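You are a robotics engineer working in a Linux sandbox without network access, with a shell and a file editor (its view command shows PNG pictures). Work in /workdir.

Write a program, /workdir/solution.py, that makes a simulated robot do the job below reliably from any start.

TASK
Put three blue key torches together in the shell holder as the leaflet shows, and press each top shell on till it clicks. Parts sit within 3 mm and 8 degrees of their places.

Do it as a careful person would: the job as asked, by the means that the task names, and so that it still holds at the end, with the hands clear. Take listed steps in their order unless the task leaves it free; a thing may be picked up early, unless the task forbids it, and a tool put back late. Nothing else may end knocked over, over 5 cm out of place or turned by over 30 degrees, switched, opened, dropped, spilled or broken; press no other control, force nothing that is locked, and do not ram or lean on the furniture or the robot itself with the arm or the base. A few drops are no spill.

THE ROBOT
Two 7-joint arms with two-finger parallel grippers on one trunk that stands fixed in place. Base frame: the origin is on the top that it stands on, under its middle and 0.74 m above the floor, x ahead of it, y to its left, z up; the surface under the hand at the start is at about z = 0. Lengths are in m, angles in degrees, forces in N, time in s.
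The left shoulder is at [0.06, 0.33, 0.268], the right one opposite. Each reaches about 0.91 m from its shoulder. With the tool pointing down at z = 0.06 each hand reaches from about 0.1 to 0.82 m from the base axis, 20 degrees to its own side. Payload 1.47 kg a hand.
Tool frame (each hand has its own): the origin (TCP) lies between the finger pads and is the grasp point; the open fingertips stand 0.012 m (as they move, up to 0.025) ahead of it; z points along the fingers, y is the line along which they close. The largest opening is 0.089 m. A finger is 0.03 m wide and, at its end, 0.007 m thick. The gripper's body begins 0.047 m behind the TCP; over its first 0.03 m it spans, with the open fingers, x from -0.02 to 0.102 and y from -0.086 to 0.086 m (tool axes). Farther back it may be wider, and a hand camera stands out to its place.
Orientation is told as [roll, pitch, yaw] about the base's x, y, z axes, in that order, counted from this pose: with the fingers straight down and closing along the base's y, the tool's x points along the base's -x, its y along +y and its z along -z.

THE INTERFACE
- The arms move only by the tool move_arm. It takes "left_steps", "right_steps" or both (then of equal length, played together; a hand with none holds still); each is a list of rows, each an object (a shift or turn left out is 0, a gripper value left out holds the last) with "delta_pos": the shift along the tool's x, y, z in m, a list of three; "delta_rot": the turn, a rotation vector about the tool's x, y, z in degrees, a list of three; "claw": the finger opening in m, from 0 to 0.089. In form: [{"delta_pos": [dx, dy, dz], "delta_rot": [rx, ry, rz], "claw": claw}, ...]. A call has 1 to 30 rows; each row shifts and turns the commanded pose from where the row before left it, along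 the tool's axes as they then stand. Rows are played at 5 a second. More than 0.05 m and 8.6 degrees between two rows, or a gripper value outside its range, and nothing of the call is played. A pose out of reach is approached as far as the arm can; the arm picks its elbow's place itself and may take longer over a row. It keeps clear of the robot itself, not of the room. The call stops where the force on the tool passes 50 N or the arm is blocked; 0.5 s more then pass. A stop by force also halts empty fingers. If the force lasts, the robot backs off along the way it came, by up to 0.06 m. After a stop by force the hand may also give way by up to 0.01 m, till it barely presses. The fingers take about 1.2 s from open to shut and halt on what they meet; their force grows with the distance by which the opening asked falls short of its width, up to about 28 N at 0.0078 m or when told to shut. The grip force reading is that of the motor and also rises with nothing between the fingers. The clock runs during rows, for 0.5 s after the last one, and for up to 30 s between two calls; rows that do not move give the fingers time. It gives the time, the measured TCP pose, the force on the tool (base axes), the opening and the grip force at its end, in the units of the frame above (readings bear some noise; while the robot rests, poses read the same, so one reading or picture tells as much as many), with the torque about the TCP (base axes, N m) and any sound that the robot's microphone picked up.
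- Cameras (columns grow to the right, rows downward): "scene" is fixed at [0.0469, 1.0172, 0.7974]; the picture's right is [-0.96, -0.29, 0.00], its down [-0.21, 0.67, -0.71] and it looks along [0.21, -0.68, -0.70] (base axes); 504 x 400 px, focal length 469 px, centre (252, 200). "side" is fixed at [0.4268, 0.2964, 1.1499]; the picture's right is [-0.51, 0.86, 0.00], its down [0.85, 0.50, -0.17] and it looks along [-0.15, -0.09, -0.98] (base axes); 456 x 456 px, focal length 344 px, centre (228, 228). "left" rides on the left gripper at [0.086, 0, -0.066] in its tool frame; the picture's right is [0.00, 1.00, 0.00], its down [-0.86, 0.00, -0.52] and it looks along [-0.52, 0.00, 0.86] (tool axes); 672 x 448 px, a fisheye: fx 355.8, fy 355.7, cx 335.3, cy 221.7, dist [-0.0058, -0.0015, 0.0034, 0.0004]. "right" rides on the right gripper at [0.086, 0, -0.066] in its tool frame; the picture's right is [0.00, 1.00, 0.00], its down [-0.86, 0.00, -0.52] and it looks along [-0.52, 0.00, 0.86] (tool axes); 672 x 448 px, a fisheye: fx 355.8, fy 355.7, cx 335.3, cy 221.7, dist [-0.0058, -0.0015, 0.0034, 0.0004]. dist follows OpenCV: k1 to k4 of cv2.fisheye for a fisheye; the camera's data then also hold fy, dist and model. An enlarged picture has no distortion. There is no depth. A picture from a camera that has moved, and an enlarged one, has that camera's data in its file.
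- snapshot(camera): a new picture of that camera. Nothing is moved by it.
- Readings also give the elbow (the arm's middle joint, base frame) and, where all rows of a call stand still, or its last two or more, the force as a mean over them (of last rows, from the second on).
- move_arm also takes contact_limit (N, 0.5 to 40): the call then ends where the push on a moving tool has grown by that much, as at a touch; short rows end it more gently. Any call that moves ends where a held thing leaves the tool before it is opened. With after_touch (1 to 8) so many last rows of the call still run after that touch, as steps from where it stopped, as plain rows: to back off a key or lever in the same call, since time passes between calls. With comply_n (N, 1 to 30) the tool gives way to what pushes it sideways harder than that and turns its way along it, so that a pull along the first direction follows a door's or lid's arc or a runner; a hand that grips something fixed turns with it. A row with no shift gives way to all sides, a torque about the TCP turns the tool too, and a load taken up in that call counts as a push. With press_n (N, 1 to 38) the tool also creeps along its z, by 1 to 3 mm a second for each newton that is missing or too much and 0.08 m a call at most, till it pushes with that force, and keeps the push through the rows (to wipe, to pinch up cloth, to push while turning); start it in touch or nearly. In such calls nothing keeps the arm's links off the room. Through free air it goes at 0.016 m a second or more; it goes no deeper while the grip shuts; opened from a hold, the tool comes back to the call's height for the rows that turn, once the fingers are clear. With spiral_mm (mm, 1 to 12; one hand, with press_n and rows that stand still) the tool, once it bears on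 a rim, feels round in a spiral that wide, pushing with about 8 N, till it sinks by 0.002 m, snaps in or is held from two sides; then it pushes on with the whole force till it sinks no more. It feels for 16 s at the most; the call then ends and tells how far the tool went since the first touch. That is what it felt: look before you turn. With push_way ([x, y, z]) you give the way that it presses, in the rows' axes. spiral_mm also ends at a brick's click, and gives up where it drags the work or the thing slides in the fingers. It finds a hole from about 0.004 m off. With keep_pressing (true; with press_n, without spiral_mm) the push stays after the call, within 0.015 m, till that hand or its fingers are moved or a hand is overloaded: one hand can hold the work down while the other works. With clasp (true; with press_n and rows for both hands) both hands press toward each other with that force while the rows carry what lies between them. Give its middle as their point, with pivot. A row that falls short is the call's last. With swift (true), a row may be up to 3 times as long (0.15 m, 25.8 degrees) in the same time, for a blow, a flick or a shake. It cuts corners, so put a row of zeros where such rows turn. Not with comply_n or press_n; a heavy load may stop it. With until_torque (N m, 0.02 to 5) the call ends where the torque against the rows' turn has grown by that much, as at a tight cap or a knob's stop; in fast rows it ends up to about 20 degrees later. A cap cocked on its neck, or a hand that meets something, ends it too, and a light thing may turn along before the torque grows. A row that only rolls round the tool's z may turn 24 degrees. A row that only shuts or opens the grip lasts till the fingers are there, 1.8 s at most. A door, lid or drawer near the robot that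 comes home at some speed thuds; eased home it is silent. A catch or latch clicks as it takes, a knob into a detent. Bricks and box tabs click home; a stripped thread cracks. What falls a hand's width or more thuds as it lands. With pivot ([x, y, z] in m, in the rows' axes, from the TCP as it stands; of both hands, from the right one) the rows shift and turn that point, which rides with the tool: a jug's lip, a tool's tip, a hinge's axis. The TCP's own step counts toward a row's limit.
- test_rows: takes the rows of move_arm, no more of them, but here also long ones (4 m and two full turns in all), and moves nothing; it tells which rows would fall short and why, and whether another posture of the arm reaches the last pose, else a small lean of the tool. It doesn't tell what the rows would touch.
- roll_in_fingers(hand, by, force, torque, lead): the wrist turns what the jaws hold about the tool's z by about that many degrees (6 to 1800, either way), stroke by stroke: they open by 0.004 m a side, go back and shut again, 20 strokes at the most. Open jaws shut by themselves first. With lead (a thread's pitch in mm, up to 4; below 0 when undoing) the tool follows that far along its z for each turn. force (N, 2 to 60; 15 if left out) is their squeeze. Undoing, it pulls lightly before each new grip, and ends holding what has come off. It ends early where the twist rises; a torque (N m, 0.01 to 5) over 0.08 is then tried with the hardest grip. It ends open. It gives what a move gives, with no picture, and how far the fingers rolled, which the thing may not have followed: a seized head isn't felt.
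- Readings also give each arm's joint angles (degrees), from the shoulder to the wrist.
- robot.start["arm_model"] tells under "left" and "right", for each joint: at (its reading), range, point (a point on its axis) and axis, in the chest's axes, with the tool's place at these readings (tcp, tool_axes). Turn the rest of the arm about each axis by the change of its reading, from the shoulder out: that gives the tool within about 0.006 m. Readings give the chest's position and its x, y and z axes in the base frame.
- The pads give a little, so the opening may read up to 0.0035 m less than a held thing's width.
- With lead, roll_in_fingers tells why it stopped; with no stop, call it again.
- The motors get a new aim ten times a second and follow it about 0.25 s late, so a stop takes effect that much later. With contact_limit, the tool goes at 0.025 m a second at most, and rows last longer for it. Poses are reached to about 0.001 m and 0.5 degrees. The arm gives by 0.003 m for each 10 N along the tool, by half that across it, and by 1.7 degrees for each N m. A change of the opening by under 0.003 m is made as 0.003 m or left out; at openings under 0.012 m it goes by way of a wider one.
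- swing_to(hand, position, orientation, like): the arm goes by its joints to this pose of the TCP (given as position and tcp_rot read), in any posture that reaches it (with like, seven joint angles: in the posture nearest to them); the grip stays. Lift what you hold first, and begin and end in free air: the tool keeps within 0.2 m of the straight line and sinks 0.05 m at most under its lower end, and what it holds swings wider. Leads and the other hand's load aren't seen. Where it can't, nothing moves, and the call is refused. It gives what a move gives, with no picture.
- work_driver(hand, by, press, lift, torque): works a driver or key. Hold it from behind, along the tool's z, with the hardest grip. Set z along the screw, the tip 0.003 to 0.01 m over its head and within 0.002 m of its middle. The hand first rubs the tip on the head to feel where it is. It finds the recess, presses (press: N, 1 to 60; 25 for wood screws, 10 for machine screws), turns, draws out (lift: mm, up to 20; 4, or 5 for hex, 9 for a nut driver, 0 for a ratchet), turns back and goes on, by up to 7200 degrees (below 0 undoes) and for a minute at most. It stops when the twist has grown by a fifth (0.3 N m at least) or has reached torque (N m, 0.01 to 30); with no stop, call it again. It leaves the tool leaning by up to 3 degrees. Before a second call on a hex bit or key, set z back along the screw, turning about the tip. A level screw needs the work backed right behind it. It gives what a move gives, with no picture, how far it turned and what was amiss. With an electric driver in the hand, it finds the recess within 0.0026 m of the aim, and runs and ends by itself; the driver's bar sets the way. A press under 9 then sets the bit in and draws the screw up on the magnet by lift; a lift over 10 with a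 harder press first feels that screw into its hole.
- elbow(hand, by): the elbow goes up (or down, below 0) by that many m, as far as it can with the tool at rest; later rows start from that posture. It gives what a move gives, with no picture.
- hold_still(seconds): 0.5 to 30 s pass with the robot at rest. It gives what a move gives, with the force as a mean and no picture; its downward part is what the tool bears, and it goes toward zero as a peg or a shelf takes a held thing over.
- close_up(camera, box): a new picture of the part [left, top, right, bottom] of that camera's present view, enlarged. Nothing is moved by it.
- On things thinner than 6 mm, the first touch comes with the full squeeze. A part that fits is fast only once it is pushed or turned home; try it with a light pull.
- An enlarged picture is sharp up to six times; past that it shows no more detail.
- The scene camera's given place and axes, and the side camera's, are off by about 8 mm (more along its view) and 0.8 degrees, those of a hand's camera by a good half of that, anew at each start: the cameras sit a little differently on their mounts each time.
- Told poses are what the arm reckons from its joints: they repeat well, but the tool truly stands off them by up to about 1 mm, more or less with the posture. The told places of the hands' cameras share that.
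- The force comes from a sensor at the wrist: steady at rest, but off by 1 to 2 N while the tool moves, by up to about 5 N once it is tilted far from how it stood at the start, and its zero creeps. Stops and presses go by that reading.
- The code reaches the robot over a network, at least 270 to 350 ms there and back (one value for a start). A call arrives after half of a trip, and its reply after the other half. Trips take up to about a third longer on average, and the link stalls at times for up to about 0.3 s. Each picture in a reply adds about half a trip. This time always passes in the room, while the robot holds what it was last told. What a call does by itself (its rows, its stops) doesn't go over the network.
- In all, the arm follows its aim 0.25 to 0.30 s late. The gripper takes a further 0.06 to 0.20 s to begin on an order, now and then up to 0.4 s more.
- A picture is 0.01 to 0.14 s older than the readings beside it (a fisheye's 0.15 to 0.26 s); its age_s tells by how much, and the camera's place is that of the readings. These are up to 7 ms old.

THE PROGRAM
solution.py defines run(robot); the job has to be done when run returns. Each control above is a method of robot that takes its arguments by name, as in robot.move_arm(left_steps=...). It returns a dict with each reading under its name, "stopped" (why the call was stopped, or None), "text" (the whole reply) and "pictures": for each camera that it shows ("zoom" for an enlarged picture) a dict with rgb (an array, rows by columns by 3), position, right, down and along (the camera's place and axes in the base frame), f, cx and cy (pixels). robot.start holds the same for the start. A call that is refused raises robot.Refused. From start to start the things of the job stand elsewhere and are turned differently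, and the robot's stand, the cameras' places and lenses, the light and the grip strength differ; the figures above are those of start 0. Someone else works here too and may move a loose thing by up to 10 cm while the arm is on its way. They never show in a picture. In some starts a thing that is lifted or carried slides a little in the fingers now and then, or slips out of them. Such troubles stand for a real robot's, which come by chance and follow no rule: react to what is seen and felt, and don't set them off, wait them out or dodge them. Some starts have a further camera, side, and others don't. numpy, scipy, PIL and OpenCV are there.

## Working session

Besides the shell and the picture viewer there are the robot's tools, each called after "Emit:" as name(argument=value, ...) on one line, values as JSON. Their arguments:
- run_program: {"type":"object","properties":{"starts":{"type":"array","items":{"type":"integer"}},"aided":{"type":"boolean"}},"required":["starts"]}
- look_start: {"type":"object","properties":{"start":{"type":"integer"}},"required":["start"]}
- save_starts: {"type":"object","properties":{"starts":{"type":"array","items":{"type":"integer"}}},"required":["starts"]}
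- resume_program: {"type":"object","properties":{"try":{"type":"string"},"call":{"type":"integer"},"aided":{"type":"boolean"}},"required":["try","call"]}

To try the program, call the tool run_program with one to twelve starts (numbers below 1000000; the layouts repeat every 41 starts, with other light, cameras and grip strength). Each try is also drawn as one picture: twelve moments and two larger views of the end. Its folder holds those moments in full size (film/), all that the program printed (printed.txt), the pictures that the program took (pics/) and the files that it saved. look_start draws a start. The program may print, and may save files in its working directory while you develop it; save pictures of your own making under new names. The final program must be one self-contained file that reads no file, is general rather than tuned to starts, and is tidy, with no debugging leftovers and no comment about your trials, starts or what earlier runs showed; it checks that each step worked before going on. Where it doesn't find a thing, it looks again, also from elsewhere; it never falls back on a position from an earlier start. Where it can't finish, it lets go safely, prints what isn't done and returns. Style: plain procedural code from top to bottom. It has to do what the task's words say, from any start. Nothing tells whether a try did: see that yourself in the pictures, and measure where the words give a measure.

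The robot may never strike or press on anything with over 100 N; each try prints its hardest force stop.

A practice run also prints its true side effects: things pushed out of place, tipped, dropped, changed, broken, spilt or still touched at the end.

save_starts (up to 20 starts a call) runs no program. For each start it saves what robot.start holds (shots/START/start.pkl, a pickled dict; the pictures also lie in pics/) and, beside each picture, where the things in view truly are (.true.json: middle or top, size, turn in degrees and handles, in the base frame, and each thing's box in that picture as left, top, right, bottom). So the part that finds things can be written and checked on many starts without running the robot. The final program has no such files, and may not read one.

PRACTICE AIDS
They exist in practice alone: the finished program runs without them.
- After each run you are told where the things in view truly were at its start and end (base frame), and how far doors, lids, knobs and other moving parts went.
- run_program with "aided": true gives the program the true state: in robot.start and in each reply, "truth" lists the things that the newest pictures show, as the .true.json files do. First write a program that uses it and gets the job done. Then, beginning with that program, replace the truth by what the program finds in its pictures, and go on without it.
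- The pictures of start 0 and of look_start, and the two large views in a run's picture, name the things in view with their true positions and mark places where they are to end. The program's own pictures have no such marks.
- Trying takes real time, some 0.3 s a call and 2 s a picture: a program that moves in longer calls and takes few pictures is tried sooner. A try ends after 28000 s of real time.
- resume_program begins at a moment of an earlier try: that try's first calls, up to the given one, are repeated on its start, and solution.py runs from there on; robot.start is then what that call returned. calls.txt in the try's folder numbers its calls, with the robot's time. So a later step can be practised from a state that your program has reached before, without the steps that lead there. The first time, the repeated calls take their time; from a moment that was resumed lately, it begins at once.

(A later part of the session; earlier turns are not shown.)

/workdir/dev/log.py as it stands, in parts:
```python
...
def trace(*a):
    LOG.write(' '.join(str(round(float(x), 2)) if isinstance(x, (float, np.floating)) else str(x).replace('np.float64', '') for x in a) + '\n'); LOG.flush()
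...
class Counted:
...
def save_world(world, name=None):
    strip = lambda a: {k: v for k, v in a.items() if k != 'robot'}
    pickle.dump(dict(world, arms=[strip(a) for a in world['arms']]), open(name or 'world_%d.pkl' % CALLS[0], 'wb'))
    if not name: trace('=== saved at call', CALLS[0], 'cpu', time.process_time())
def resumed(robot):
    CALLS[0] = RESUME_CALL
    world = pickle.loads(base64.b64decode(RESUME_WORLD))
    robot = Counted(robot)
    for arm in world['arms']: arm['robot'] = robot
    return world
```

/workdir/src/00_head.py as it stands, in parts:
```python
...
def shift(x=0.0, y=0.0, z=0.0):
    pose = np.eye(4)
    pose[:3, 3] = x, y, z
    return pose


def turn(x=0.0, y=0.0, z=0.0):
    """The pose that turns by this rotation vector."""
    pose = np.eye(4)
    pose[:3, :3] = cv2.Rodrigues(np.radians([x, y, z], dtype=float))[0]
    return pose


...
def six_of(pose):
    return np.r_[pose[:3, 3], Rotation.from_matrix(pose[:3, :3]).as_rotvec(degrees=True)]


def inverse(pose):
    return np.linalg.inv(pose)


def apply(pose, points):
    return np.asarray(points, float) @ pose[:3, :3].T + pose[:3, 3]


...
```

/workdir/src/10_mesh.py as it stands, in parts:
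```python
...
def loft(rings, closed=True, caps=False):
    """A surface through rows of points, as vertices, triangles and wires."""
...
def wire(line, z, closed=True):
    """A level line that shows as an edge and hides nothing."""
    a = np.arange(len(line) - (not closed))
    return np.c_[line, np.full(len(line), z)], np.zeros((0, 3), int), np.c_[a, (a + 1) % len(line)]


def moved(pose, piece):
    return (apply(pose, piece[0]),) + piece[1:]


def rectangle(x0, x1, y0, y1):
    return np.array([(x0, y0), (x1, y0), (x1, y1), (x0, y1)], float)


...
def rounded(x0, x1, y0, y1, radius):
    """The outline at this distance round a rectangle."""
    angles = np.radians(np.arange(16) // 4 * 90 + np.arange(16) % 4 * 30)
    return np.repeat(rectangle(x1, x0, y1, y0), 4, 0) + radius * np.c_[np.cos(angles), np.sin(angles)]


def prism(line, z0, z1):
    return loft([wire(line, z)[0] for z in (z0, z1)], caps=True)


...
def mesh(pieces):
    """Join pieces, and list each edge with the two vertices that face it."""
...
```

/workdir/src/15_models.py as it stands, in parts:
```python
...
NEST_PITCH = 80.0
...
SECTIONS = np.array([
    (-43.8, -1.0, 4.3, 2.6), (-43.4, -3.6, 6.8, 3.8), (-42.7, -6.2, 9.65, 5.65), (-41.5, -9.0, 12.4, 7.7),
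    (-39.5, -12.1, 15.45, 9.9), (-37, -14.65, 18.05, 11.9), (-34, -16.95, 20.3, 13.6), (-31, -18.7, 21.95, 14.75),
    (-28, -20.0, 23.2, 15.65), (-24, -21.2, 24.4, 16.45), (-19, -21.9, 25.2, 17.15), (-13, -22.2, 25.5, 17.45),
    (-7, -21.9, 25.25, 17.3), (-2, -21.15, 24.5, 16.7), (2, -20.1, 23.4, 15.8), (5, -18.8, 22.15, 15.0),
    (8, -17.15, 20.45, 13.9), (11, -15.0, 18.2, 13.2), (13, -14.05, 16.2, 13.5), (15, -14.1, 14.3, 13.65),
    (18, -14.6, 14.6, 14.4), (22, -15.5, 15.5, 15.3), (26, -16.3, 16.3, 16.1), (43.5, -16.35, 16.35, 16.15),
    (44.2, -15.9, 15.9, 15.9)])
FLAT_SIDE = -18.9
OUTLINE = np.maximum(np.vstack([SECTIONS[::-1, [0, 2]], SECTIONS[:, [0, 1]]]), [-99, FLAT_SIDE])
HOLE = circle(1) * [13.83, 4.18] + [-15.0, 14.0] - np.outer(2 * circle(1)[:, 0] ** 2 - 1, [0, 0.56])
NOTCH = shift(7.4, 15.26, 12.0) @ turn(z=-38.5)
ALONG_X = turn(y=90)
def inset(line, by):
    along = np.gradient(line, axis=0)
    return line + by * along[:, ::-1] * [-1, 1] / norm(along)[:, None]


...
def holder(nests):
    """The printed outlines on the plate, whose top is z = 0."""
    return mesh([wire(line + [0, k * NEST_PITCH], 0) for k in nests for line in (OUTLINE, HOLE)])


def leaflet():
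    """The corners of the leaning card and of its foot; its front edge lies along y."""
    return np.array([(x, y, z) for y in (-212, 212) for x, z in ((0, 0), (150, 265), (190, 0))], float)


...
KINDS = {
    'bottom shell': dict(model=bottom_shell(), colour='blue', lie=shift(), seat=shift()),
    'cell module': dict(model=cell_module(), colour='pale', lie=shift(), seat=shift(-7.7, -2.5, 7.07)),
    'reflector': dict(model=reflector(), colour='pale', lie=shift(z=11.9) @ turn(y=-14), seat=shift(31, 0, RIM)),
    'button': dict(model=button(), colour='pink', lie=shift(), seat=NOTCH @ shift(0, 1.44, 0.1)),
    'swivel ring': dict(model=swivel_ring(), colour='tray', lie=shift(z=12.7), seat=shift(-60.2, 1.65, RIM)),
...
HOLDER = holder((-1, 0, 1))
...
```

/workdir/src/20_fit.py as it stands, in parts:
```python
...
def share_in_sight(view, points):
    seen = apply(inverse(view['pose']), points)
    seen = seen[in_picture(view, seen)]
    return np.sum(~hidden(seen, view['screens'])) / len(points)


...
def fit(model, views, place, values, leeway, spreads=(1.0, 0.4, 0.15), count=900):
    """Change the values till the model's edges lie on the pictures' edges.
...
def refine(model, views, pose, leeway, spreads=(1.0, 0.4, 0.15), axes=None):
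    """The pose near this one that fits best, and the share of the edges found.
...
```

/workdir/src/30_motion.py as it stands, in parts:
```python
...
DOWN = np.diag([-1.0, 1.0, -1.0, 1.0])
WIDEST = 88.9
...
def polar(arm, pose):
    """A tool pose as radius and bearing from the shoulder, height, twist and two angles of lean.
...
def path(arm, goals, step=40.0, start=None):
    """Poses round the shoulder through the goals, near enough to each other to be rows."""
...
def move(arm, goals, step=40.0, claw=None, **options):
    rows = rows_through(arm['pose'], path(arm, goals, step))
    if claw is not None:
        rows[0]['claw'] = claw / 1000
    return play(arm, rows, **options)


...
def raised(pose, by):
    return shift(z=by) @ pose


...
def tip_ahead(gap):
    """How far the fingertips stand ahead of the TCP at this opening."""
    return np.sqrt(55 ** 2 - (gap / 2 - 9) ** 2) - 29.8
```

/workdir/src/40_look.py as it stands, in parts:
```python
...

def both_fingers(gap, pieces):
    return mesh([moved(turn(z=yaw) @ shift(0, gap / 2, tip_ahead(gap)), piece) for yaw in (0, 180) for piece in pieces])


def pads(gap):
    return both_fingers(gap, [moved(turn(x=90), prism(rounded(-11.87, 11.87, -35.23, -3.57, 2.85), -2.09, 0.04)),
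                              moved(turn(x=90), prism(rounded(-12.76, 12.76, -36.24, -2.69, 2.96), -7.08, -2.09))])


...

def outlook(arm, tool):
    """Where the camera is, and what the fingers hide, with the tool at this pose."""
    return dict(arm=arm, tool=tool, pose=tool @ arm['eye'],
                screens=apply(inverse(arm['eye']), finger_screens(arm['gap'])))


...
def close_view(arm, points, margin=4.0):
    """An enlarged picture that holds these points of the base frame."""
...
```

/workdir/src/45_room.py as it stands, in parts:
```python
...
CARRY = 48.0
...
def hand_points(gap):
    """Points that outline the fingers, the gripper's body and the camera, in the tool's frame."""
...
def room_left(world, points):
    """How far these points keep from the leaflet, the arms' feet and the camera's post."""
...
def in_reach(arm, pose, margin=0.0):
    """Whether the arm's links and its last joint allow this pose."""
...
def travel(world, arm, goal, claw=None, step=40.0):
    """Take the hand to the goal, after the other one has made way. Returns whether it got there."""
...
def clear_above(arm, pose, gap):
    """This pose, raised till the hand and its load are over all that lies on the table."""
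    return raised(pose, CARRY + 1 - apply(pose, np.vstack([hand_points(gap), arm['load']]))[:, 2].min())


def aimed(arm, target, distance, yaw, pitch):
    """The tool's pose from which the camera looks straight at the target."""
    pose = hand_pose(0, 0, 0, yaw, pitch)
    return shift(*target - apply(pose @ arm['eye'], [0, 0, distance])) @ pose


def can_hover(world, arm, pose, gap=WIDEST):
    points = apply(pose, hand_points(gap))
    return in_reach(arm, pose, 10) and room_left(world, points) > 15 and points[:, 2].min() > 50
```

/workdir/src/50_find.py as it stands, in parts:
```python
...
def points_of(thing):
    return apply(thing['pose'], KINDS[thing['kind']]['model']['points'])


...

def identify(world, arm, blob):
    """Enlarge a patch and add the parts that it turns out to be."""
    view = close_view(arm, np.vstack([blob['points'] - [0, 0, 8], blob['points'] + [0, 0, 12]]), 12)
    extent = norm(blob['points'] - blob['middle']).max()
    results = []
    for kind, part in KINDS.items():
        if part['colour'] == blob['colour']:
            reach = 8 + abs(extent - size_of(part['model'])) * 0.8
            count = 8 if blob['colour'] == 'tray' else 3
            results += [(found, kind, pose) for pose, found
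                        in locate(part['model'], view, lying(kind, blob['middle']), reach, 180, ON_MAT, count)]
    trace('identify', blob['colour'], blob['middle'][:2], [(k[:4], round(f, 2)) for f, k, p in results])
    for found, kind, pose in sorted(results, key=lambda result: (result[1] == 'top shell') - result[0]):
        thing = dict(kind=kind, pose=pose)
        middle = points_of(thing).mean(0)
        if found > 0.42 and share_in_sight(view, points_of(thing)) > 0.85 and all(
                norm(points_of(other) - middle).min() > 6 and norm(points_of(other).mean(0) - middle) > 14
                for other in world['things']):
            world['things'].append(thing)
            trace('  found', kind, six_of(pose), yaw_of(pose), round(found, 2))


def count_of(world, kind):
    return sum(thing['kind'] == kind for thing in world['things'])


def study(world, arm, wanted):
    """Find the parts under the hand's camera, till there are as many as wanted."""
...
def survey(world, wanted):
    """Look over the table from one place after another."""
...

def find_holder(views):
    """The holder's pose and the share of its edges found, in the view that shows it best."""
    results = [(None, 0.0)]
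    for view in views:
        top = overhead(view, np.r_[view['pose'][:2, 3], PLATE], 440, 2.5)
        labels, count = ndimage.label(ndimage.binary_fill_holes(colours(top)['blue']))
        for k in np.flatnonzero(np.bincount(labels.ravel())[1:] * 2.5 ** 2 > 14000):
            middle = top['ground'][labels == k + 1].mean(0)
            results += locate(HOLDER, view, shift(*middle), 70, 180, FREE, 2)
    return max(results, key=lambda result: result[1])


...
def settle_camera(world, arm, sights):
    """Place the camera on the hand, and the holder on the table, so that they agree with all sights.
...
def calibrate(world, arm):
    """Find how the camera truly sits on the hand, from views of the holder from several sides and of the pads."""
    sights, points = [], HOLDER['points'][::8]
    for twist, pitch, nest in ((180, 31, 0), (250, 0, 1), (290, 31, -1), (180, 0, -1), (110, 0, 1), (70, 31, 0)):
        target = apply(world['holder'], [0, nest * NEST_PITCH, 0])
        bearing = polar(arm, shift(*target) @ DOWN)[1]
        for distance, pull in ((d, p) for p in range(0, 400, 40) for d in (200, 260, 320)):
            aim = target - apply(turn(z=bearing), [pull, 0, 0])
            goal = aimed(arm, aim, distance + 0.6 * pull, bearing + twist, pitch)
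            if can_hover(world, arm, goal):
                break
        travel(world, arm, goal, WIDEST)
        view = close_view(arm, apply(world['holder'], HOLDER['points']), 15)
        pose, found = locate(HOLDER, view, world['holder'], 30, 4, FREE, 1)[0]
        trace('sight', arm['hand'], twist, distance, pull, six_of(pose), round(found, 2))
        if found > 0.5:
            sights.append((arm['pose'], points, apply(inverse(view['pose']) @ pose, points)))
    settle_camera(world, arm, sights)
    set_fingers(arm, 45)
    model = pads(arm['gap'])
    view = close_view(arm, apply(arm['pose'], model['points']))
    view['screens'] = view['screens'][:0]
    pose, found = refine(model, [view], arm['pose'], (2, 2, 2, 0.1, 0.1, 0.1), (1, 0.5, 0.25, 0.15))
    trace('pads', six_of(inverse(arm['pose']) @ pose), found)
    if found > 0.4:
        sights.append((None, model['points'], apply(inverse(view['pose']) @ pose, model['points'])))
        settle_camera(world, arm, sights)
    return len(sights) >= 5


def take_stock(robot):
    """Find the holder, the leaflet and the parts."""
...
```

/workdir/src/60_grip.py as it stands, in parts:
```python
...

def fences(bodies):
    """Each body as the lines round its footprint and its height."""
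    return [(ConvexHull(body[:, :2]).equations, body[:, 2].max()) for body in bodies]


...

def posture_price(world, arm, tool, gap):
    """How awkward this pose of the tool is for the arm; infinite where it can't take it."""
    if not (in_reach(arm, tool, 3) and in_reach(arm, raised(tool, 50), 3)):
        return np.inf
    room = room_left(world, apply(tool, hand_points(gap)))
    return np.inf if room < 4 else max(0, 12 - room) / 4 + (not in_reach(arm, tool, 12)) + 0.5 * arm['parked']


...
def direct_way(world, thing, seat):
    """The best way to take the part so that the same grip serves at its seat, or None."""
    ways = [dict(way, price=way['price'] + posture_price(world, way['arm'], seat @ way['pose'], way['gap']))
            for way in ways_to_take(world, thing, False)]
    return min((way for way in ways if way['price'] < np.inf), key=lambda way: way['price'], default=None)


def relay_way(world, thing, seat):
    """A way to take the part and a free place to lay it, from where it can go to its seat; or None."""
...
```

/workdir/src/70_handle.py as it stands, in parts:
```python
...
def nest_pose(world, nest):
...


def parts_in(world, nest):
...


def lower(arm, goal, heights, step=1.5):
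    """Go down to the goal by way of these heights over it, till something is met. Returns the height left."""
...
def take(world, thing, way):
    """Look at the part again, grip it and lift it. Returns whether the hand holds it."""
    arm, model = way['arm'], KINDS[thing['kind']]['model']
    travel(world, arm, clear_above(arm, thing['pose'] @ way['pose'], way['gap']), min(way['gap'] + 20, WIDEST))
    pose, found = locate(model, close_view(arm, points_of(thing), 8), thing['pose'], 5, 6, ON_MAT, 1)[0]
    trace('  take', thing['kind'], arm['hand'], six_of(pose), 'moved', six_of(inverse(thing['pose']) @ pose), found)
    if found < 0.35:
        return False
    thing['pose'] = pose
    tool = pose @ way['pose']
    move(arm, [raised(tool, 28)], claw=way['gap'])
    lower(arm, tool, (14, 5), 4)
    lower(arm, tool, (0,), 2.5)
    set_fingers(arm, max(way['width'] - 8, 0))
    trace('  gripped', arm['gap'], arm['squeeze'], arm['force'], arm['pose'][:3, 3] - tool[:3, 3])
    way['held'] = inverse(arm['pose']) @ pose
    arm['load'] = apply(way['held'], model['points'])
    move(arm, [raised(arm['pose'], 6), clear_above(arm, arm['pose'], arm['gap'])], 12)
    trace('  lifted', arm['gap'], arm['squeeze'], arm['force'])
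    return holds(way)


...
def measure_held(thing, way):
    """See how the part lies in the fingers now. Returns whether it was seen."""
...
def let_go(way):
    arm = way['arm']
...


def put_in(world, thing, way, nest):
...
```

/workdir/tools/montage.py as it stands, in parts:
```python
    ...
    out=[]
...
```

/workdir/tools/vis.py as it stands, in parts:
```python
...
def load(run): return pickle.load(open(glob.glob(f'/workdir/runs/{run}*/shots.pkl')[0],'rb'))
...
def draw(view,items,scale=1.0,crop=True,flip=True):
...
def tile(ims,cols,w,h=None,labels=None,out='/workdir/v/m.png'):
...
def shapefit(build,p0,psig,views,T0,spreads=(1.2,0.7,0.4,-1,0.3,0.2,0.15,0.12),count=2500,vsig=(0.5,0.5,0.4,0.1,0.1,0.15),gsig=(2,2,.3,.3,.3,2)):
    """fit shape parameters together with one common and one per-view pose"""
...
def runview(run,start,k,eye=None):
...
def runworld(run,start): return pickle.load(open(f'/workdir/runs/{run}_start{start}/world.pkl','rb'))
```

```bash
cd /workdir; d=$(ls -d runs/*_start0 | tail -1); echo $d; grep -v -e '^\[[0-9]*\] sight' -e '^  found' $d/log.txt | cut -c1-200; cat $d/printed.txt
```

```text
runs/013_start0
[0] [1] [2] holder 0.8
holder [389.11 267.63  11.35   0.55   0.7   -0.48] leaflet [511. 262.   0.   0.   0.  -3.]
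calibrated right [ 1.48 -4.99 -7.25 -0.21 -0.08  0.41 -4.39  2.8  -3.05 -0.55 -0.66  0.27] 0.41
[9] pads [ 1.08 -0.36 -0.41 -0.03 -0.03  0.09] 0.6
calibrated right [ 0.68  1.3   0.68  0.32 -0.15  0.04  0.04 -0.15 -0.3   0.04 -0.21 -0.04] 0.41
calibrated left [-0.44  2.76  4.12  0.02  0.12 -0.57 -0.28 -0.49  0.22 -0.16 -0.    0.3 ] 0.19
[16] pads [ 0.66 -0.43 -0.89 -0.09 -0.04 -0.04] 0.5
calibrated left [ 0.66  0.31  1.    0.12 -0.17 -0.07 -0.07  0.05 -0.57  0.08 -0.12  0.  ] 0.29
holder [384.4  269.89   7.72  -0.04  -0.29   0.05] leaflet [505. 265.   0.   0.   0.  -3.]
[17] [18] identify pale [466.01 148.9 ] [('cell', (0.79)), ('cell', (0.52)), ('cell', (0.42)), ('refl', (0.2)), ('refl', (0.18)), ('refl', (0.17))]
[19] identify pink [395.48 120.23] [('butt', (0.72)), ('butt', (0.26)), ('butt', (0.19))]
[20] identify pale [245.78 346.95] [('cell', (0.18)), ('cell', (0.17)), ('cell', (0.15)), ('refl', (0.7)), ('refl', (0.22)), ('refl', (0.21))]
[21] identify blue [183.83 203.92] [('bott', (0.13)), ('bott', (0.1)), ('bott', (0.07)), ('top ', (0.76)), ('top ', (0.11)), ('top ', (0.11))]
[22] identify pale [173.74 287.78] [('cell', (0.79)), ('cell', (0.44)), ('cell', (0.24)), ('refl', (0.19)), ('refl', (0.18)), ('refl', (0.16))]
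[23] identify blue [434.89  31.32] [('bott', (0.14)), ('bott', (0.09)), ('bott', (0.08)), ('top ', (0.81)), ('top ', (0.16)), ('top ', (0.13))]
[24] identify blue [423.8  505.53] [('bott', (0.6)), ('bott', (0.11)), ('bott', (0.1)), ('top ', (0.3)), ('top ', (0.15)), ('top ', (0.13))]
[25] identify tray [294.5   18.49] [('swiv', (0.58)), ('swiv', (0.57)), ('swiv', (0.57)), ('swiv', (0.49)), ('swiv', (0.47)), ('swiv', (0.46)), ('swiv', (0.45)), ('swiv', (0.45))]
[26] identify blue [307.96 541.63] [('bott', (0.65)), ('bott', (0.13)), ('bott', (0.11)), ('top ', (0.43)), ('top ', (0.25)), ('top ', (0.25))]
[27] identify pink [151.43 474.92] [('butt', (0.56)), ('butt', (0.28)), ('butt', (0.17))]
[28] [29] identify blue [301.09 538.62] [('bott', (0.67)), ('bott', (0.11)), ('bott', (0.11)), ('top ', (0.4)), ('top ', (0.14)), ('top ', (0.13))]
[30] identify pink [161.81 561.88] [('butt', (0.73)), ('butt', (0.25)), ('butt', (0.25))]
[31] identify pale [114.49 609.04] [('cell', (0.77)), ('cell', (0.39)), ('cell', (0.32)), ('refl', (0.21)), ('refl', (0.21)), ('refl', (0.2))]
[32] [33] identify pale [160.87  54.18] [('cell', (0.16)), ('cell', (0.15)), ('cell', (0.1)), ('refl', (0.68)), ('refl', (0.2)), ('refl', (0.17))]
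[34] identify blue [ 289.83 -158.22] [('bott', (0.12)), ('bott', (0.08)), ('bott', (0.08)), ('top ', (0.68)), ('top ', (0.11)), ('top ', (0.1))]
[35] [36] identify blue [492.13 688.89] [('bott', (0.66)), ('bott', (0.13)), ('bott', (0.11)), ('top ', (0.45)), ('top ', (0.16)), ('top ', (0.15))]
[37] [38] identify pale [ 453.61 -149.06] [('cell', (0.18)), ('cell', (0.18)), ('cell', (0.18)), ('refl', (0.71)), ('refl', (0.23)), ('refl', (0.2))]
[39] identify blue [ 306.12 -167.28] [('bott', (0.13)), ('bott', (0.09)), ('bott', (0.08)), ('top ', (0.77)), ('top ', (0.19)), ('top ', (0.19))]
=== saved at call 73 cpu 44.72
bottom shell 1 [0.0, 0.0, 0.0]
[40]   take bottom shell left [419.98 501.87   0.79   0.56  -0.59 126.44] moved [-0.35  4.17  0.1  -0.04 -0.18  4.66] 0.04
TAKE FAILED
{'bottom shell': 3, 'cell module': 5, 'reflector': 3, 'button': 3, 'swivel ring': 3, 'top shell': 3}
```

```bash
cd /workdir; grep sight runs/013_start0/log.txt; python - <<'E'
import sys; sys.path.insert(0,'tools')
from vis import *
w0=runworld('010',0); w=pickle.load(open('runs/013_start0/world_73.pkl','rb'))
for a,b in zip(w0['arms'],w['arms']): print(six_of(inverse(a['eye'])@b['eye']), a['eye'][:3,3], b['eye'][:3,3])
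ims=[]
for k,a in ((9,1),(16,0)):
    v=runview('013',0,k,w['arms'][a]['eye']); v['screens']=v['screens'][:0]; m=pads(v['arm']['gap']); print(v['arm']['gap'])
    v['rgb']=(255*(v['rgb']/255.)**0.6).astype(np.uint8)
    ims.append(draw(v,[(m,inverse(w['arms'][a]['eye']))],flip=False,scale=1.2))
    for lee in (2,):
        pose,f=refine(m,[v],v['tool'],(lee,lee,lee,.1,.1,.1),(0.5,0.25,0.15)); print(six_of(inverse(v['tool'])@pose),f)
tile(ims,2,800)
E
```

```text
[3] sight right 180 200 0 [382.15 267.22   1.37   0.05  -0.32   0.15] 0.66
[4] sight right 250 200 120 [388.22 264.53   4.04  -0.07   0.3    0.22] 0.68
[5] sight right 290 200 0 [388.3  268.59   1.6    0.18  -0.35   0.13] 0.72
[6] sight right 180 200 0 [378.71 265.22   4.31   0.07  -0.18   0.24] 0.69
[7] sight right 110 200 120 [376.76 272.65   3.67   0.18  -0.33   0.21] 0.71
[8] sight right 70 200 80 [382.47 274.35   0.48   0.34   0.46   0.29] 0.72
[10] sight left 180 260 0 [387.12 269.32  12.28   0.01  -0.1   -0.59] 0.65
[11] sight left 250 200 0 [384.9  273.88  10.08  -0.38  -0.3   -0.39] 0.73
[12] sight left 290 200 0 [385.55 272.78  12.04   0.01  -0.25  -0.53] 0.68
[13] sight left 180 200 0 [388.89 268.23   9.92  -0.12   0.09  -0.55] 0.77
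[14] sight left 110 200 0 [385.27 265.58  10.29   0.01  -0.13  -0.54] 0.71
[15] sight left 70 200 0 [383.26 267.37  12.28   0.16  -0.2   -0.53] 0.67
[ 0.07  0.21  0.59  0.04 -0.05 -0.07] [ 81.11   0.45 -63.4 ] [ 80.63   0.53 -63.01]
[-0.47 -0.22  0.96 -0.    0.13 -0.04] [ 92.56   2.44 -70.76] [ 92.25   1.96 -69.82]
44.5
[ 0.03  0.   -0.01  0.03  0.    0.15] 0.59656598013665
45.1
[ 0.03 -0.01 -0.02  0.02 -0.03 -0.03] 0.5011108835862593
```

View /workdir/v/m.png

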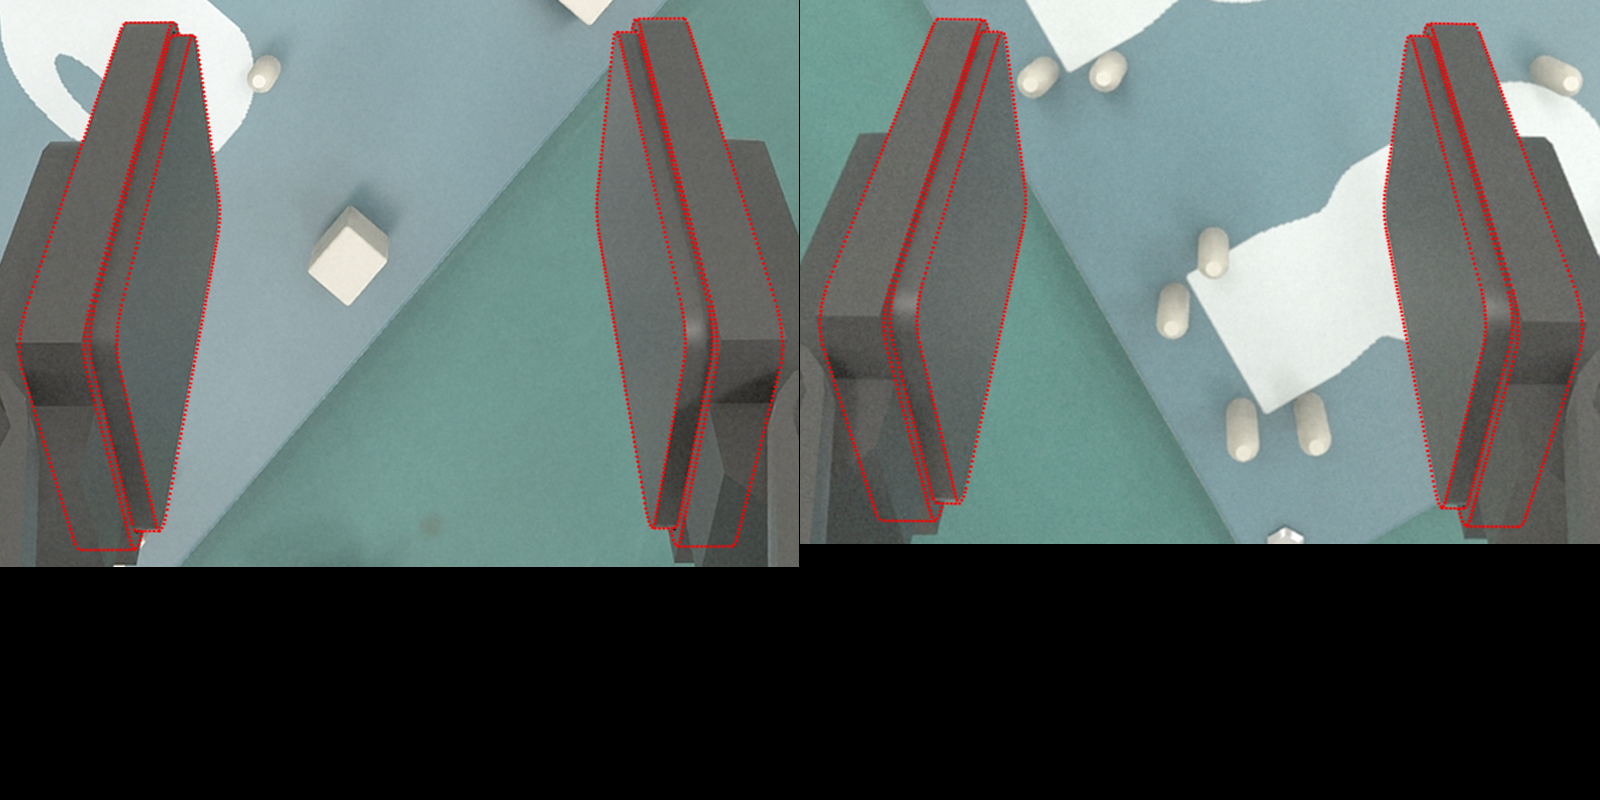

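```bash
cd /workdir; python - <<'E'
s=open('src/15_models.py').read()
s=s.replace('''FLAT_SIDE = -18.9
OUTLINE = np.maximum(np.vstack([SECTIONS[::-1, [0, 2]], SECTIONS[:, [0, 1]]]), [-99, FLAT_SIDE])
''','''FLAT_SIDE = -18.9
OUTLINE = np.vstack([SECTIONS[::-1, [0, 2]], SECTIONS[:, [0, 1]]])
OUTLINE[:, 1] = 0.55 * np.logaddexp(OUTLINE[:, 1] / 0.55, FLAT_SIDE / 0.55)
''')
open('src/15_models.py','w').write(s)
E
cat > tools/t3.py <<'E'
import sys; sys.path.insert(0,'tools')
from vis import *
w0=runworld('010',0)
for run,ks,a in (('013',[16],0),('012',[0,1],0),('012',[2,3],0),('012',[4,5],0),('013',[9],1),('012',[6,7],1),('012',[8,9],1),('012',[10,11],1)):
    eye=w0['arms'][a]['eye']
    vs=[runview(run,0,k,eye) for k in ks]; gap=vs[0]['arm']['gap']
    for v in vs: v['screens']=v['screens'][:0]
    one=pads(gap); n=len(one['points'])//2
    half=mesh([moved(turn(x=90), prism(rounded(-11.87, 11.87, -35.23, -3.57, 2.85), -2.09, 0.04)), moved(turn(x=90), prism(rounded(-12.76, 12.76, -36.24, -2.69, 2.96), -7.08, -2.09))])
    vv=[dict(vs[0],yaw=0),dict(vs[-1],yaw=180)]
    for lee in (0.001,1):
        vals,f=fit(half,vv,lambda x,v:inverse(eye)@shift(*x[:3])@turn(z=v['yaw'])@shift(0,(gap+x[3])/2,tip_ahead(gap+x[3])),np.zeros(4),np.array([2,2,2,lee]),(1,.5,.25,.15,.1))
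        print(run,a,gap,vals,round(f,2),end=' | ')
    print()
# printed outline
vs=[runview('010',0,k,w0['arms'][0]['eye']) for k in range(3,9)]
n=len(OUTLINE)
N=inset(OUTLINE,1)-OUTLINE
build=lambda p: mesh([wire(line+[0,k*80],0) for k in (-1,0,1) for line in (OUTLINE+N*p[:n,None],inset(HOLE,p[n])+p[n+1:n+3])])
p,Ts=shapefit(build,np.zeros(n+3),np.full(n+3,0.2),vs,w0['holder']@turn(z=0.3)@shift(-.13,-.73,-.96),spreads=(1,0.5,0.3,-1,0.3,0.25,0.2),vsig=(0.6,0.6,0.5,0.15,0.15,0.15),gsig=(2,2,1,.3,.3,2))
print(p)
E
python tools/t3.py
```

```text
013 0 45.1 [ 0.46 -0.05 -0.48  0.  ] 0.5 | 013 0 45.1 [-0.09 -0.05  0.09  0.45] 0.57 | 
012 0 88.8 [ 0.29 -0.02 -0.19  0.  ] 0.6 | 012 0 88.8 [ 0.23 -0.02 -0.13  0.08] 0.6 | 
012 0 50.1 [-0.02 -0.05  0.13 -0.  ] 0.72 | 012 0 50.1 [-0.   -0.05  0.11 -0.02] 0.72 | 
012 0 24.1 [-0.18 -0.04  0.26  0.  ] 0.74 | 012 0 24.1 [-0.23 -0.04  0.33  0.03] 0.74 | 
013 1 44.5 [ 0.34  0.21 -0.94  0.  ] 0.51 | 013 1 44.5 [ 0.02  0.2  -0.64  0.22] 0.52 | 
012 1 88.8 [ 0.46  0.11 -1.06  0.  ] 0.62 | 012 1 88.8 [ 0.4   0.11 -1.    0.06] 0.62 | 
012 1 50.1 [ 0.12  0.18 -0.71 -0.  ] 0.66 | 012 1 50.1 [ 0.17  0.18 -0.75 -0.03] 0.66 | 
012 1 24.1 [-0.02  0.2  -0.55  0.  ] 0.65 | 012 1 24.1 [-0.2   0.2  -0.34  0.08] 0.65 | 
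found 0.861 g [ 0.14 -0.03  0.05 -0.04 -0.06  0.01]
[[-0.11  0.01  0.37 -0.02 -0.03  0.12]
 [ 0.01  0.02 -0.08 -0.1   0.03  0.01]
 [-0.07  0.18 -0.22  0.02 -0.05 -0.08]
 [ 0.04 -0.12  0.06  0.01  0.02 -0.04]
 [-0.02 -0.05  0.13  0.01  0.02 -0.  ]
 [ 0.15 -0.03 -0.24  0.07 -0.01 -0.02]]
[ 0.53  0.04 -0.01 -0.02 -0.04 -0.15  0.01 -0.01  0.03  0.09  0.16  0.12  0.15  0.04  0.14  0.12  0.11  0.05  0.07  0.06  0.13  0.06 -0.02 -0.09 -0.   -0.02
 -0.09 -0.02 -0.01  0.17  0.17  0.07  0.18  0.11  0.16  0.17  0.17  0.17  0.17  0.1   0.12  0.06  0.01 -0.09 -0.   -0.02 -0.02  0.06  0.15  0.51  0.17 -0.07
 -0.08]
```

```bash
cd /workdir; python - <<'E'
s=open('src/15_models.py').read()
s=s.replace("(44.2, -15.9, 15.9, 15.9)","(44.2, -15.75, 15.75, 15.8)")
s=s.replace("    return mesh([wire(line + [0, k * NEST_PITCH], 0) for k in nests for line in (OUTLINE, HOLE)])",
"    lines = inset(OUTLINE, 0.08), inset(HOLE, 0.15)\n    return mesh([wire(line + [0, k * NEST_PITCH], 0) for k in nests for line in lines])")
s=s.replace('''def leaflet():''','''def finger():
    """A pad and its backing; the origin is at the middle of the tip, and y points away from the other finger."""
    return mesh([moved(turn(x=90), prism(rounded(-11.87, 11.87, -35.23, -3.57, 2.85), -2.09, 0.04)),
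                 moved(turn(x=90), prism(rounded(-12.76, 12.76, -36.24, -2.69, 2.96), -7.08, -2.09))])


def leaflet():''')
open('src/15_models.py','w').write(s)
s=open('src/40_look.py').read()
a=s.index("def both_fingers("); b=s.index("def outlook(")
s=s[:a]+'''def finger_pose(gap, yaw):
    return turn(z=yaw) @ shift(0, gap / 2, tip_ahead(gap))


def finger_screens(gap):
    """Triangles, in the tool's frame, that hide what the fingers hide."""
    sections = [(0.6, 16.3, 7.6), (-8, 16.3, 9), (-45, 16.5, 17), (-75, 24, 45)]
    points, faces, _ = loft([wire(rectangle(-x, x, -0.3, y), z)[0] for z, x, y in sections], caps=True)
    return np.vstack([apply(finger_pose(gap, yaw), points)[faces] for yaw in (0, 180)])


'''+s[b:]
open('src/40_look.py','w').write(s)

s=open('src/45_room.py').read()
a=s.index("def can_hover(")
s=s[:a]+'''def lookout(world, arm, target, distance, twist, pitch):
    """A pose, as near to this one as the arm and the room allow, from which the camera sees the target."""
    bearing = polar(arm, shift(*target) @ DOWN)[1]
    for pull in (0, 40, -40, 80, -80, 120, -120, 160, -160, 200, -200, 240, 280, 320, 360):
        for farther in (0, 60, 120):
            aim = target - apply(turn(z=bearing), [pull, 0, 0])
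            pose = aimed(arm, aim, distance + farther + 0.6 * abs(pull), bearing + twist, pitch)
            points = apply(pose, hand_points(WIDEST))
            if in_reach(arm, pose, 10) and room_left(world, points) > 15 and points[:, 2].min() > CARRY:
                return pose
    return arm['pose']


def fences(bodies):
    """Each body of points as the lines round its footprint and its height."""
    return [(ConvexHull(body[:, :2]).equations, body[:, 2].max()) for body in bodies]


def clearance(fenced, points):
    """How far the points keep from the bodies, when they come down from above."""
    return np.min([np.maximum((points[..., :2] @ lines[:, :2].T + lines[:, 2]).max(-1), points[..., 2] - top).min(-1)
                   for lines, top in fenced], 0)
'''
open('src/45_room.py','w').write(s)
s=open('src/60_grip.py').read()
a=s.index("def fences("); b=s.index("def posture_price(")
s=s[:a]+s[b:]
open('src/60_grip.py','w').write(s)

s=open('src/50_find.py').read()
a=s.index("        middle = points_of(thing).mean(0)\n"); b=s.index("            world['things'].append(thing)")
s=s[:a]+'''        if (found > 0.42 and share_in_sight(view, points_of(thing)) > 0.85
                and not any(overlap(thing, other) for other in world['things'])):
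'''+s[b:]
s=s.replace('''def identify(''','''def overlap(a, b):
    """Whether two finds take up the same room."""
    return any(np.mean(clearance(fences([points_of(one)]), points_of(other)[:, None] * [1, 1, 0]) < -1.5) > 0.2
               for one, other in ((a, b), (b, a)))


def identify(''')
a=s.index("        target = apply(world['holder'], [0, nest"); b=s.index("        view = close_view(arm, apply(world['holder'], HOLDER")
s=s[:a]+'''        target = apply(world['holder'], [0, nest * NEST_PITCH, 0])
        travel(world, arm, lookout(world, arm, target, 200, twist, pitch), WIDEST)
'''+s[b:]
s=s.replace("twist, distance, pull, six_of","twist, six_of")
a=s.index("    model = pads(arm['gap'])"); b=s.index("    return len(sights) >= 5")
s=s[:a]+'''    points = np.vstack([apply(finger_pose(arm['gap'], yaw), finger()['points']) for yaw in (0, 180)])
    view = close_view(arm, apply(arm['pose'], points))
    views = [dict(view, screens=view['screens'][:0], yaw=yaw) for yaw in (0, 180)]
    values, found = fit(finger(), views, lambda v, one: inverse(arm['eye']) @ shift(*v[:3])
                        @ finger_pose(arm['gap'] + v[3], one['yaw']), np.zeros(4), [2, 2, 2, 0.5], (1, 0.5, 0.25, 0.15))
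    trace('pads', values, found)
    if found > 0.35:
        sights.append((None, points, apply(inverse(arm['eye']), points + values[:3])))
        settle_camera(world, arm, sights)
'''+s[b:]
s=s.replace('''def find_holder(''','''def find_again(world, arm, thing):
    """A part isn't where it should be: look round that place, then all over the table."""
    world['things'] = [other for other in world['things'] if other is not thing]
    wanted = {thing['kind']: 3}
    for twist in (180, 90, 270):
        travel(world, arm, lookout(world, arm, thing['pose'][:3, 3] * [1, 1, 0], 280, twist, 31), WIDEST)
        if study(world, arm, wanted):
            return
    survey(world, wanted)


def find_holder(''')
open('src/50_find.py','w').write(s)
s=open('src/70_handle.py').read()
s=s.replace('''    if found < 0.35:
        return False
    thing['pose'] = pose''','''    if found < 0.35:
        find_again(world, arm, thing)
        return False
    thing['pose'] = pose''')
s+='''

def lay_down(world, thing, way):
    """Put the held part on the table, at the way's stop."""
    arm = way['arm']
    travel(world, arm, clear_above(arm, way['stop'] @ inverse(way['held']), arm['gap']), step=25)
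    measure_held(thing, way)
    tool = way['stop'] @ inverse(way['held'])
    move(arm, [raised(tool, 10)], 12)
    lower(arm, tool, (4, -3))
    thing['pose'] = way['stop']
    let_go(way)
'''
open('src/70_handle.py','w').write(s)
E
cat > dev/first.py <<'E'

def run(robot):
    if 'RESUME_CALL' in globals():
        world = resumed(robot)
    else:
        world = take_stock(Counted(robot))
        save_world(world)
    print({k: count_of(world, k) for k in KINDS})
    for kind, nest in TODO:
      for attempt in range(4):
        if kind in parts_in(world, nest): break
        seat = nest_pose(world, nest) @ KINDS[kind]['seat']
        options = [(direct_way(world, t, seat), t) for t in world['things'] if t['kind'] == kind and 'nest' not in t]
        trace(kind, nest, [w and round(w['price'], 1) for w, t in options])
        if not any(w for w, t in options):
            options = [(relay_way(world, t, seat), t) for w, t in options]
        way, thing = min((o for o in options if o[0]), key=lambda o: o[0]['price'])
        if not take(world, thing, way):
            trace('TAKE FAILED'); continue
        if 'stop' in way: lay_down(world, thing, way)
        else: put_in(world, thing, way, nest)
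        save_world(world)
TODO = [('bottom shell', 1), ('cell module', 1), ('reflector', 1), ('button', 1), ('swivel ring', 1), ('top shell', 1)]
E
tools/build.sh dev/log.py dev/first.py
```

```text
1261 solution.py
```

Emit:
run_program(starts=[0])

```text
start 0: the program ran to its end; ended at 376 s after 207 calls; force stops 0; side effects: none; picture: runs/014_start0/film.png
truly, at the start (base frame, m): bottom shell middle [0.299, 0.538, 0.01], turned 149.0 degrees; cell module middle [0.462, 0.151, 0.009], turned 101.0 degrees; lamp reflector middle [0.245, 0.347, 0.012], turned -34.0 degrees; large button middle [0.395, 0.118, 0.004], turned 59.0 degrees; swivel ring middle [0.268, 0.071, 0.013], turned 0.0 degrees; bottom shell middle [0.493, 0.687, 0.01], turned -55.0 degrees; cell module middle [0.174, 0.293, 0.009], turned 59.0 degrees; lamp reflector middle [0.161, 0.054, 0.012], turned 130.0 degrees; large button middle [0.161, 0.561, 0.004], turned 88.0 degrees; swivel ring middle [0.268, 0.015, 0.013], turned 0.0 degrees; bottom shell middle [0.421, 0.503, 0.01], turned 121.0 degrees; cell module middle [0.113, 0.612, 0.009], turned 93.0 degrees; lamp reflector middle [0.451, -0.147, 0.012], turned 31.0 degrees; large button middle [0.148, 0.477, 0.004], turned -86.0 degrees; swivel ring middle [0.268, -0.041, 0.013], turned 0.0 degrees; top shell middle [0.179, 0.201, 0.008], turned -159.0 degrees
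truly, at the end (base frame, m): bottom shell middle [0.299, 0.538, 0.01], turned 149.0 degrees; cell module middle [0.462, 0.151, 0.009], turned 101.0 degrees; lamp reflector middle [0.245, 0.347, 0.012], turned -34.0 degrees; large button middle [0.395, 0.118, 0.004], turned 59.0 degrees; swivel ring middle [0.268, 0.071, 0.013], turned 0.0 degrees; bottom shell middle [0.493, 0.687, 0.01], turned -55.0 degrees; cell module middle [0.174, 0.293, 0.009], turned 59.0 degrees; lamp reflector middle [0.161, 0.054, 0.012], turned 130.0 degrees; large button middle [0.282, 0.511, 0.006], turned 59.0 degrees; swivel ring middle [0.268, 0.015, 0.013], turned 0.0 degrees; bottom shell middle [0.385, 0.272, 0.018], turned 1.0 degrees; cell module middle [0.377, 0.267, 0.024], turned 1.0 degrees; lamp reflector middle [0.415, 0.269, 0.024], turned 1.0 degrees; large button middle [0.148, 0.477, 0.004], turned -86.0 degrees; swivel ring middle [0.325, 0.27, 0.024], turned 1.0 degrees; top shell middle [0.179, 0.201, 0.008], turned -159.0 degrees
{'bottom shell': 3, 'cell module': 5, 'reflector': 3, 'button': 3, 'swivel ring': 3, 'top shell': 3}
```

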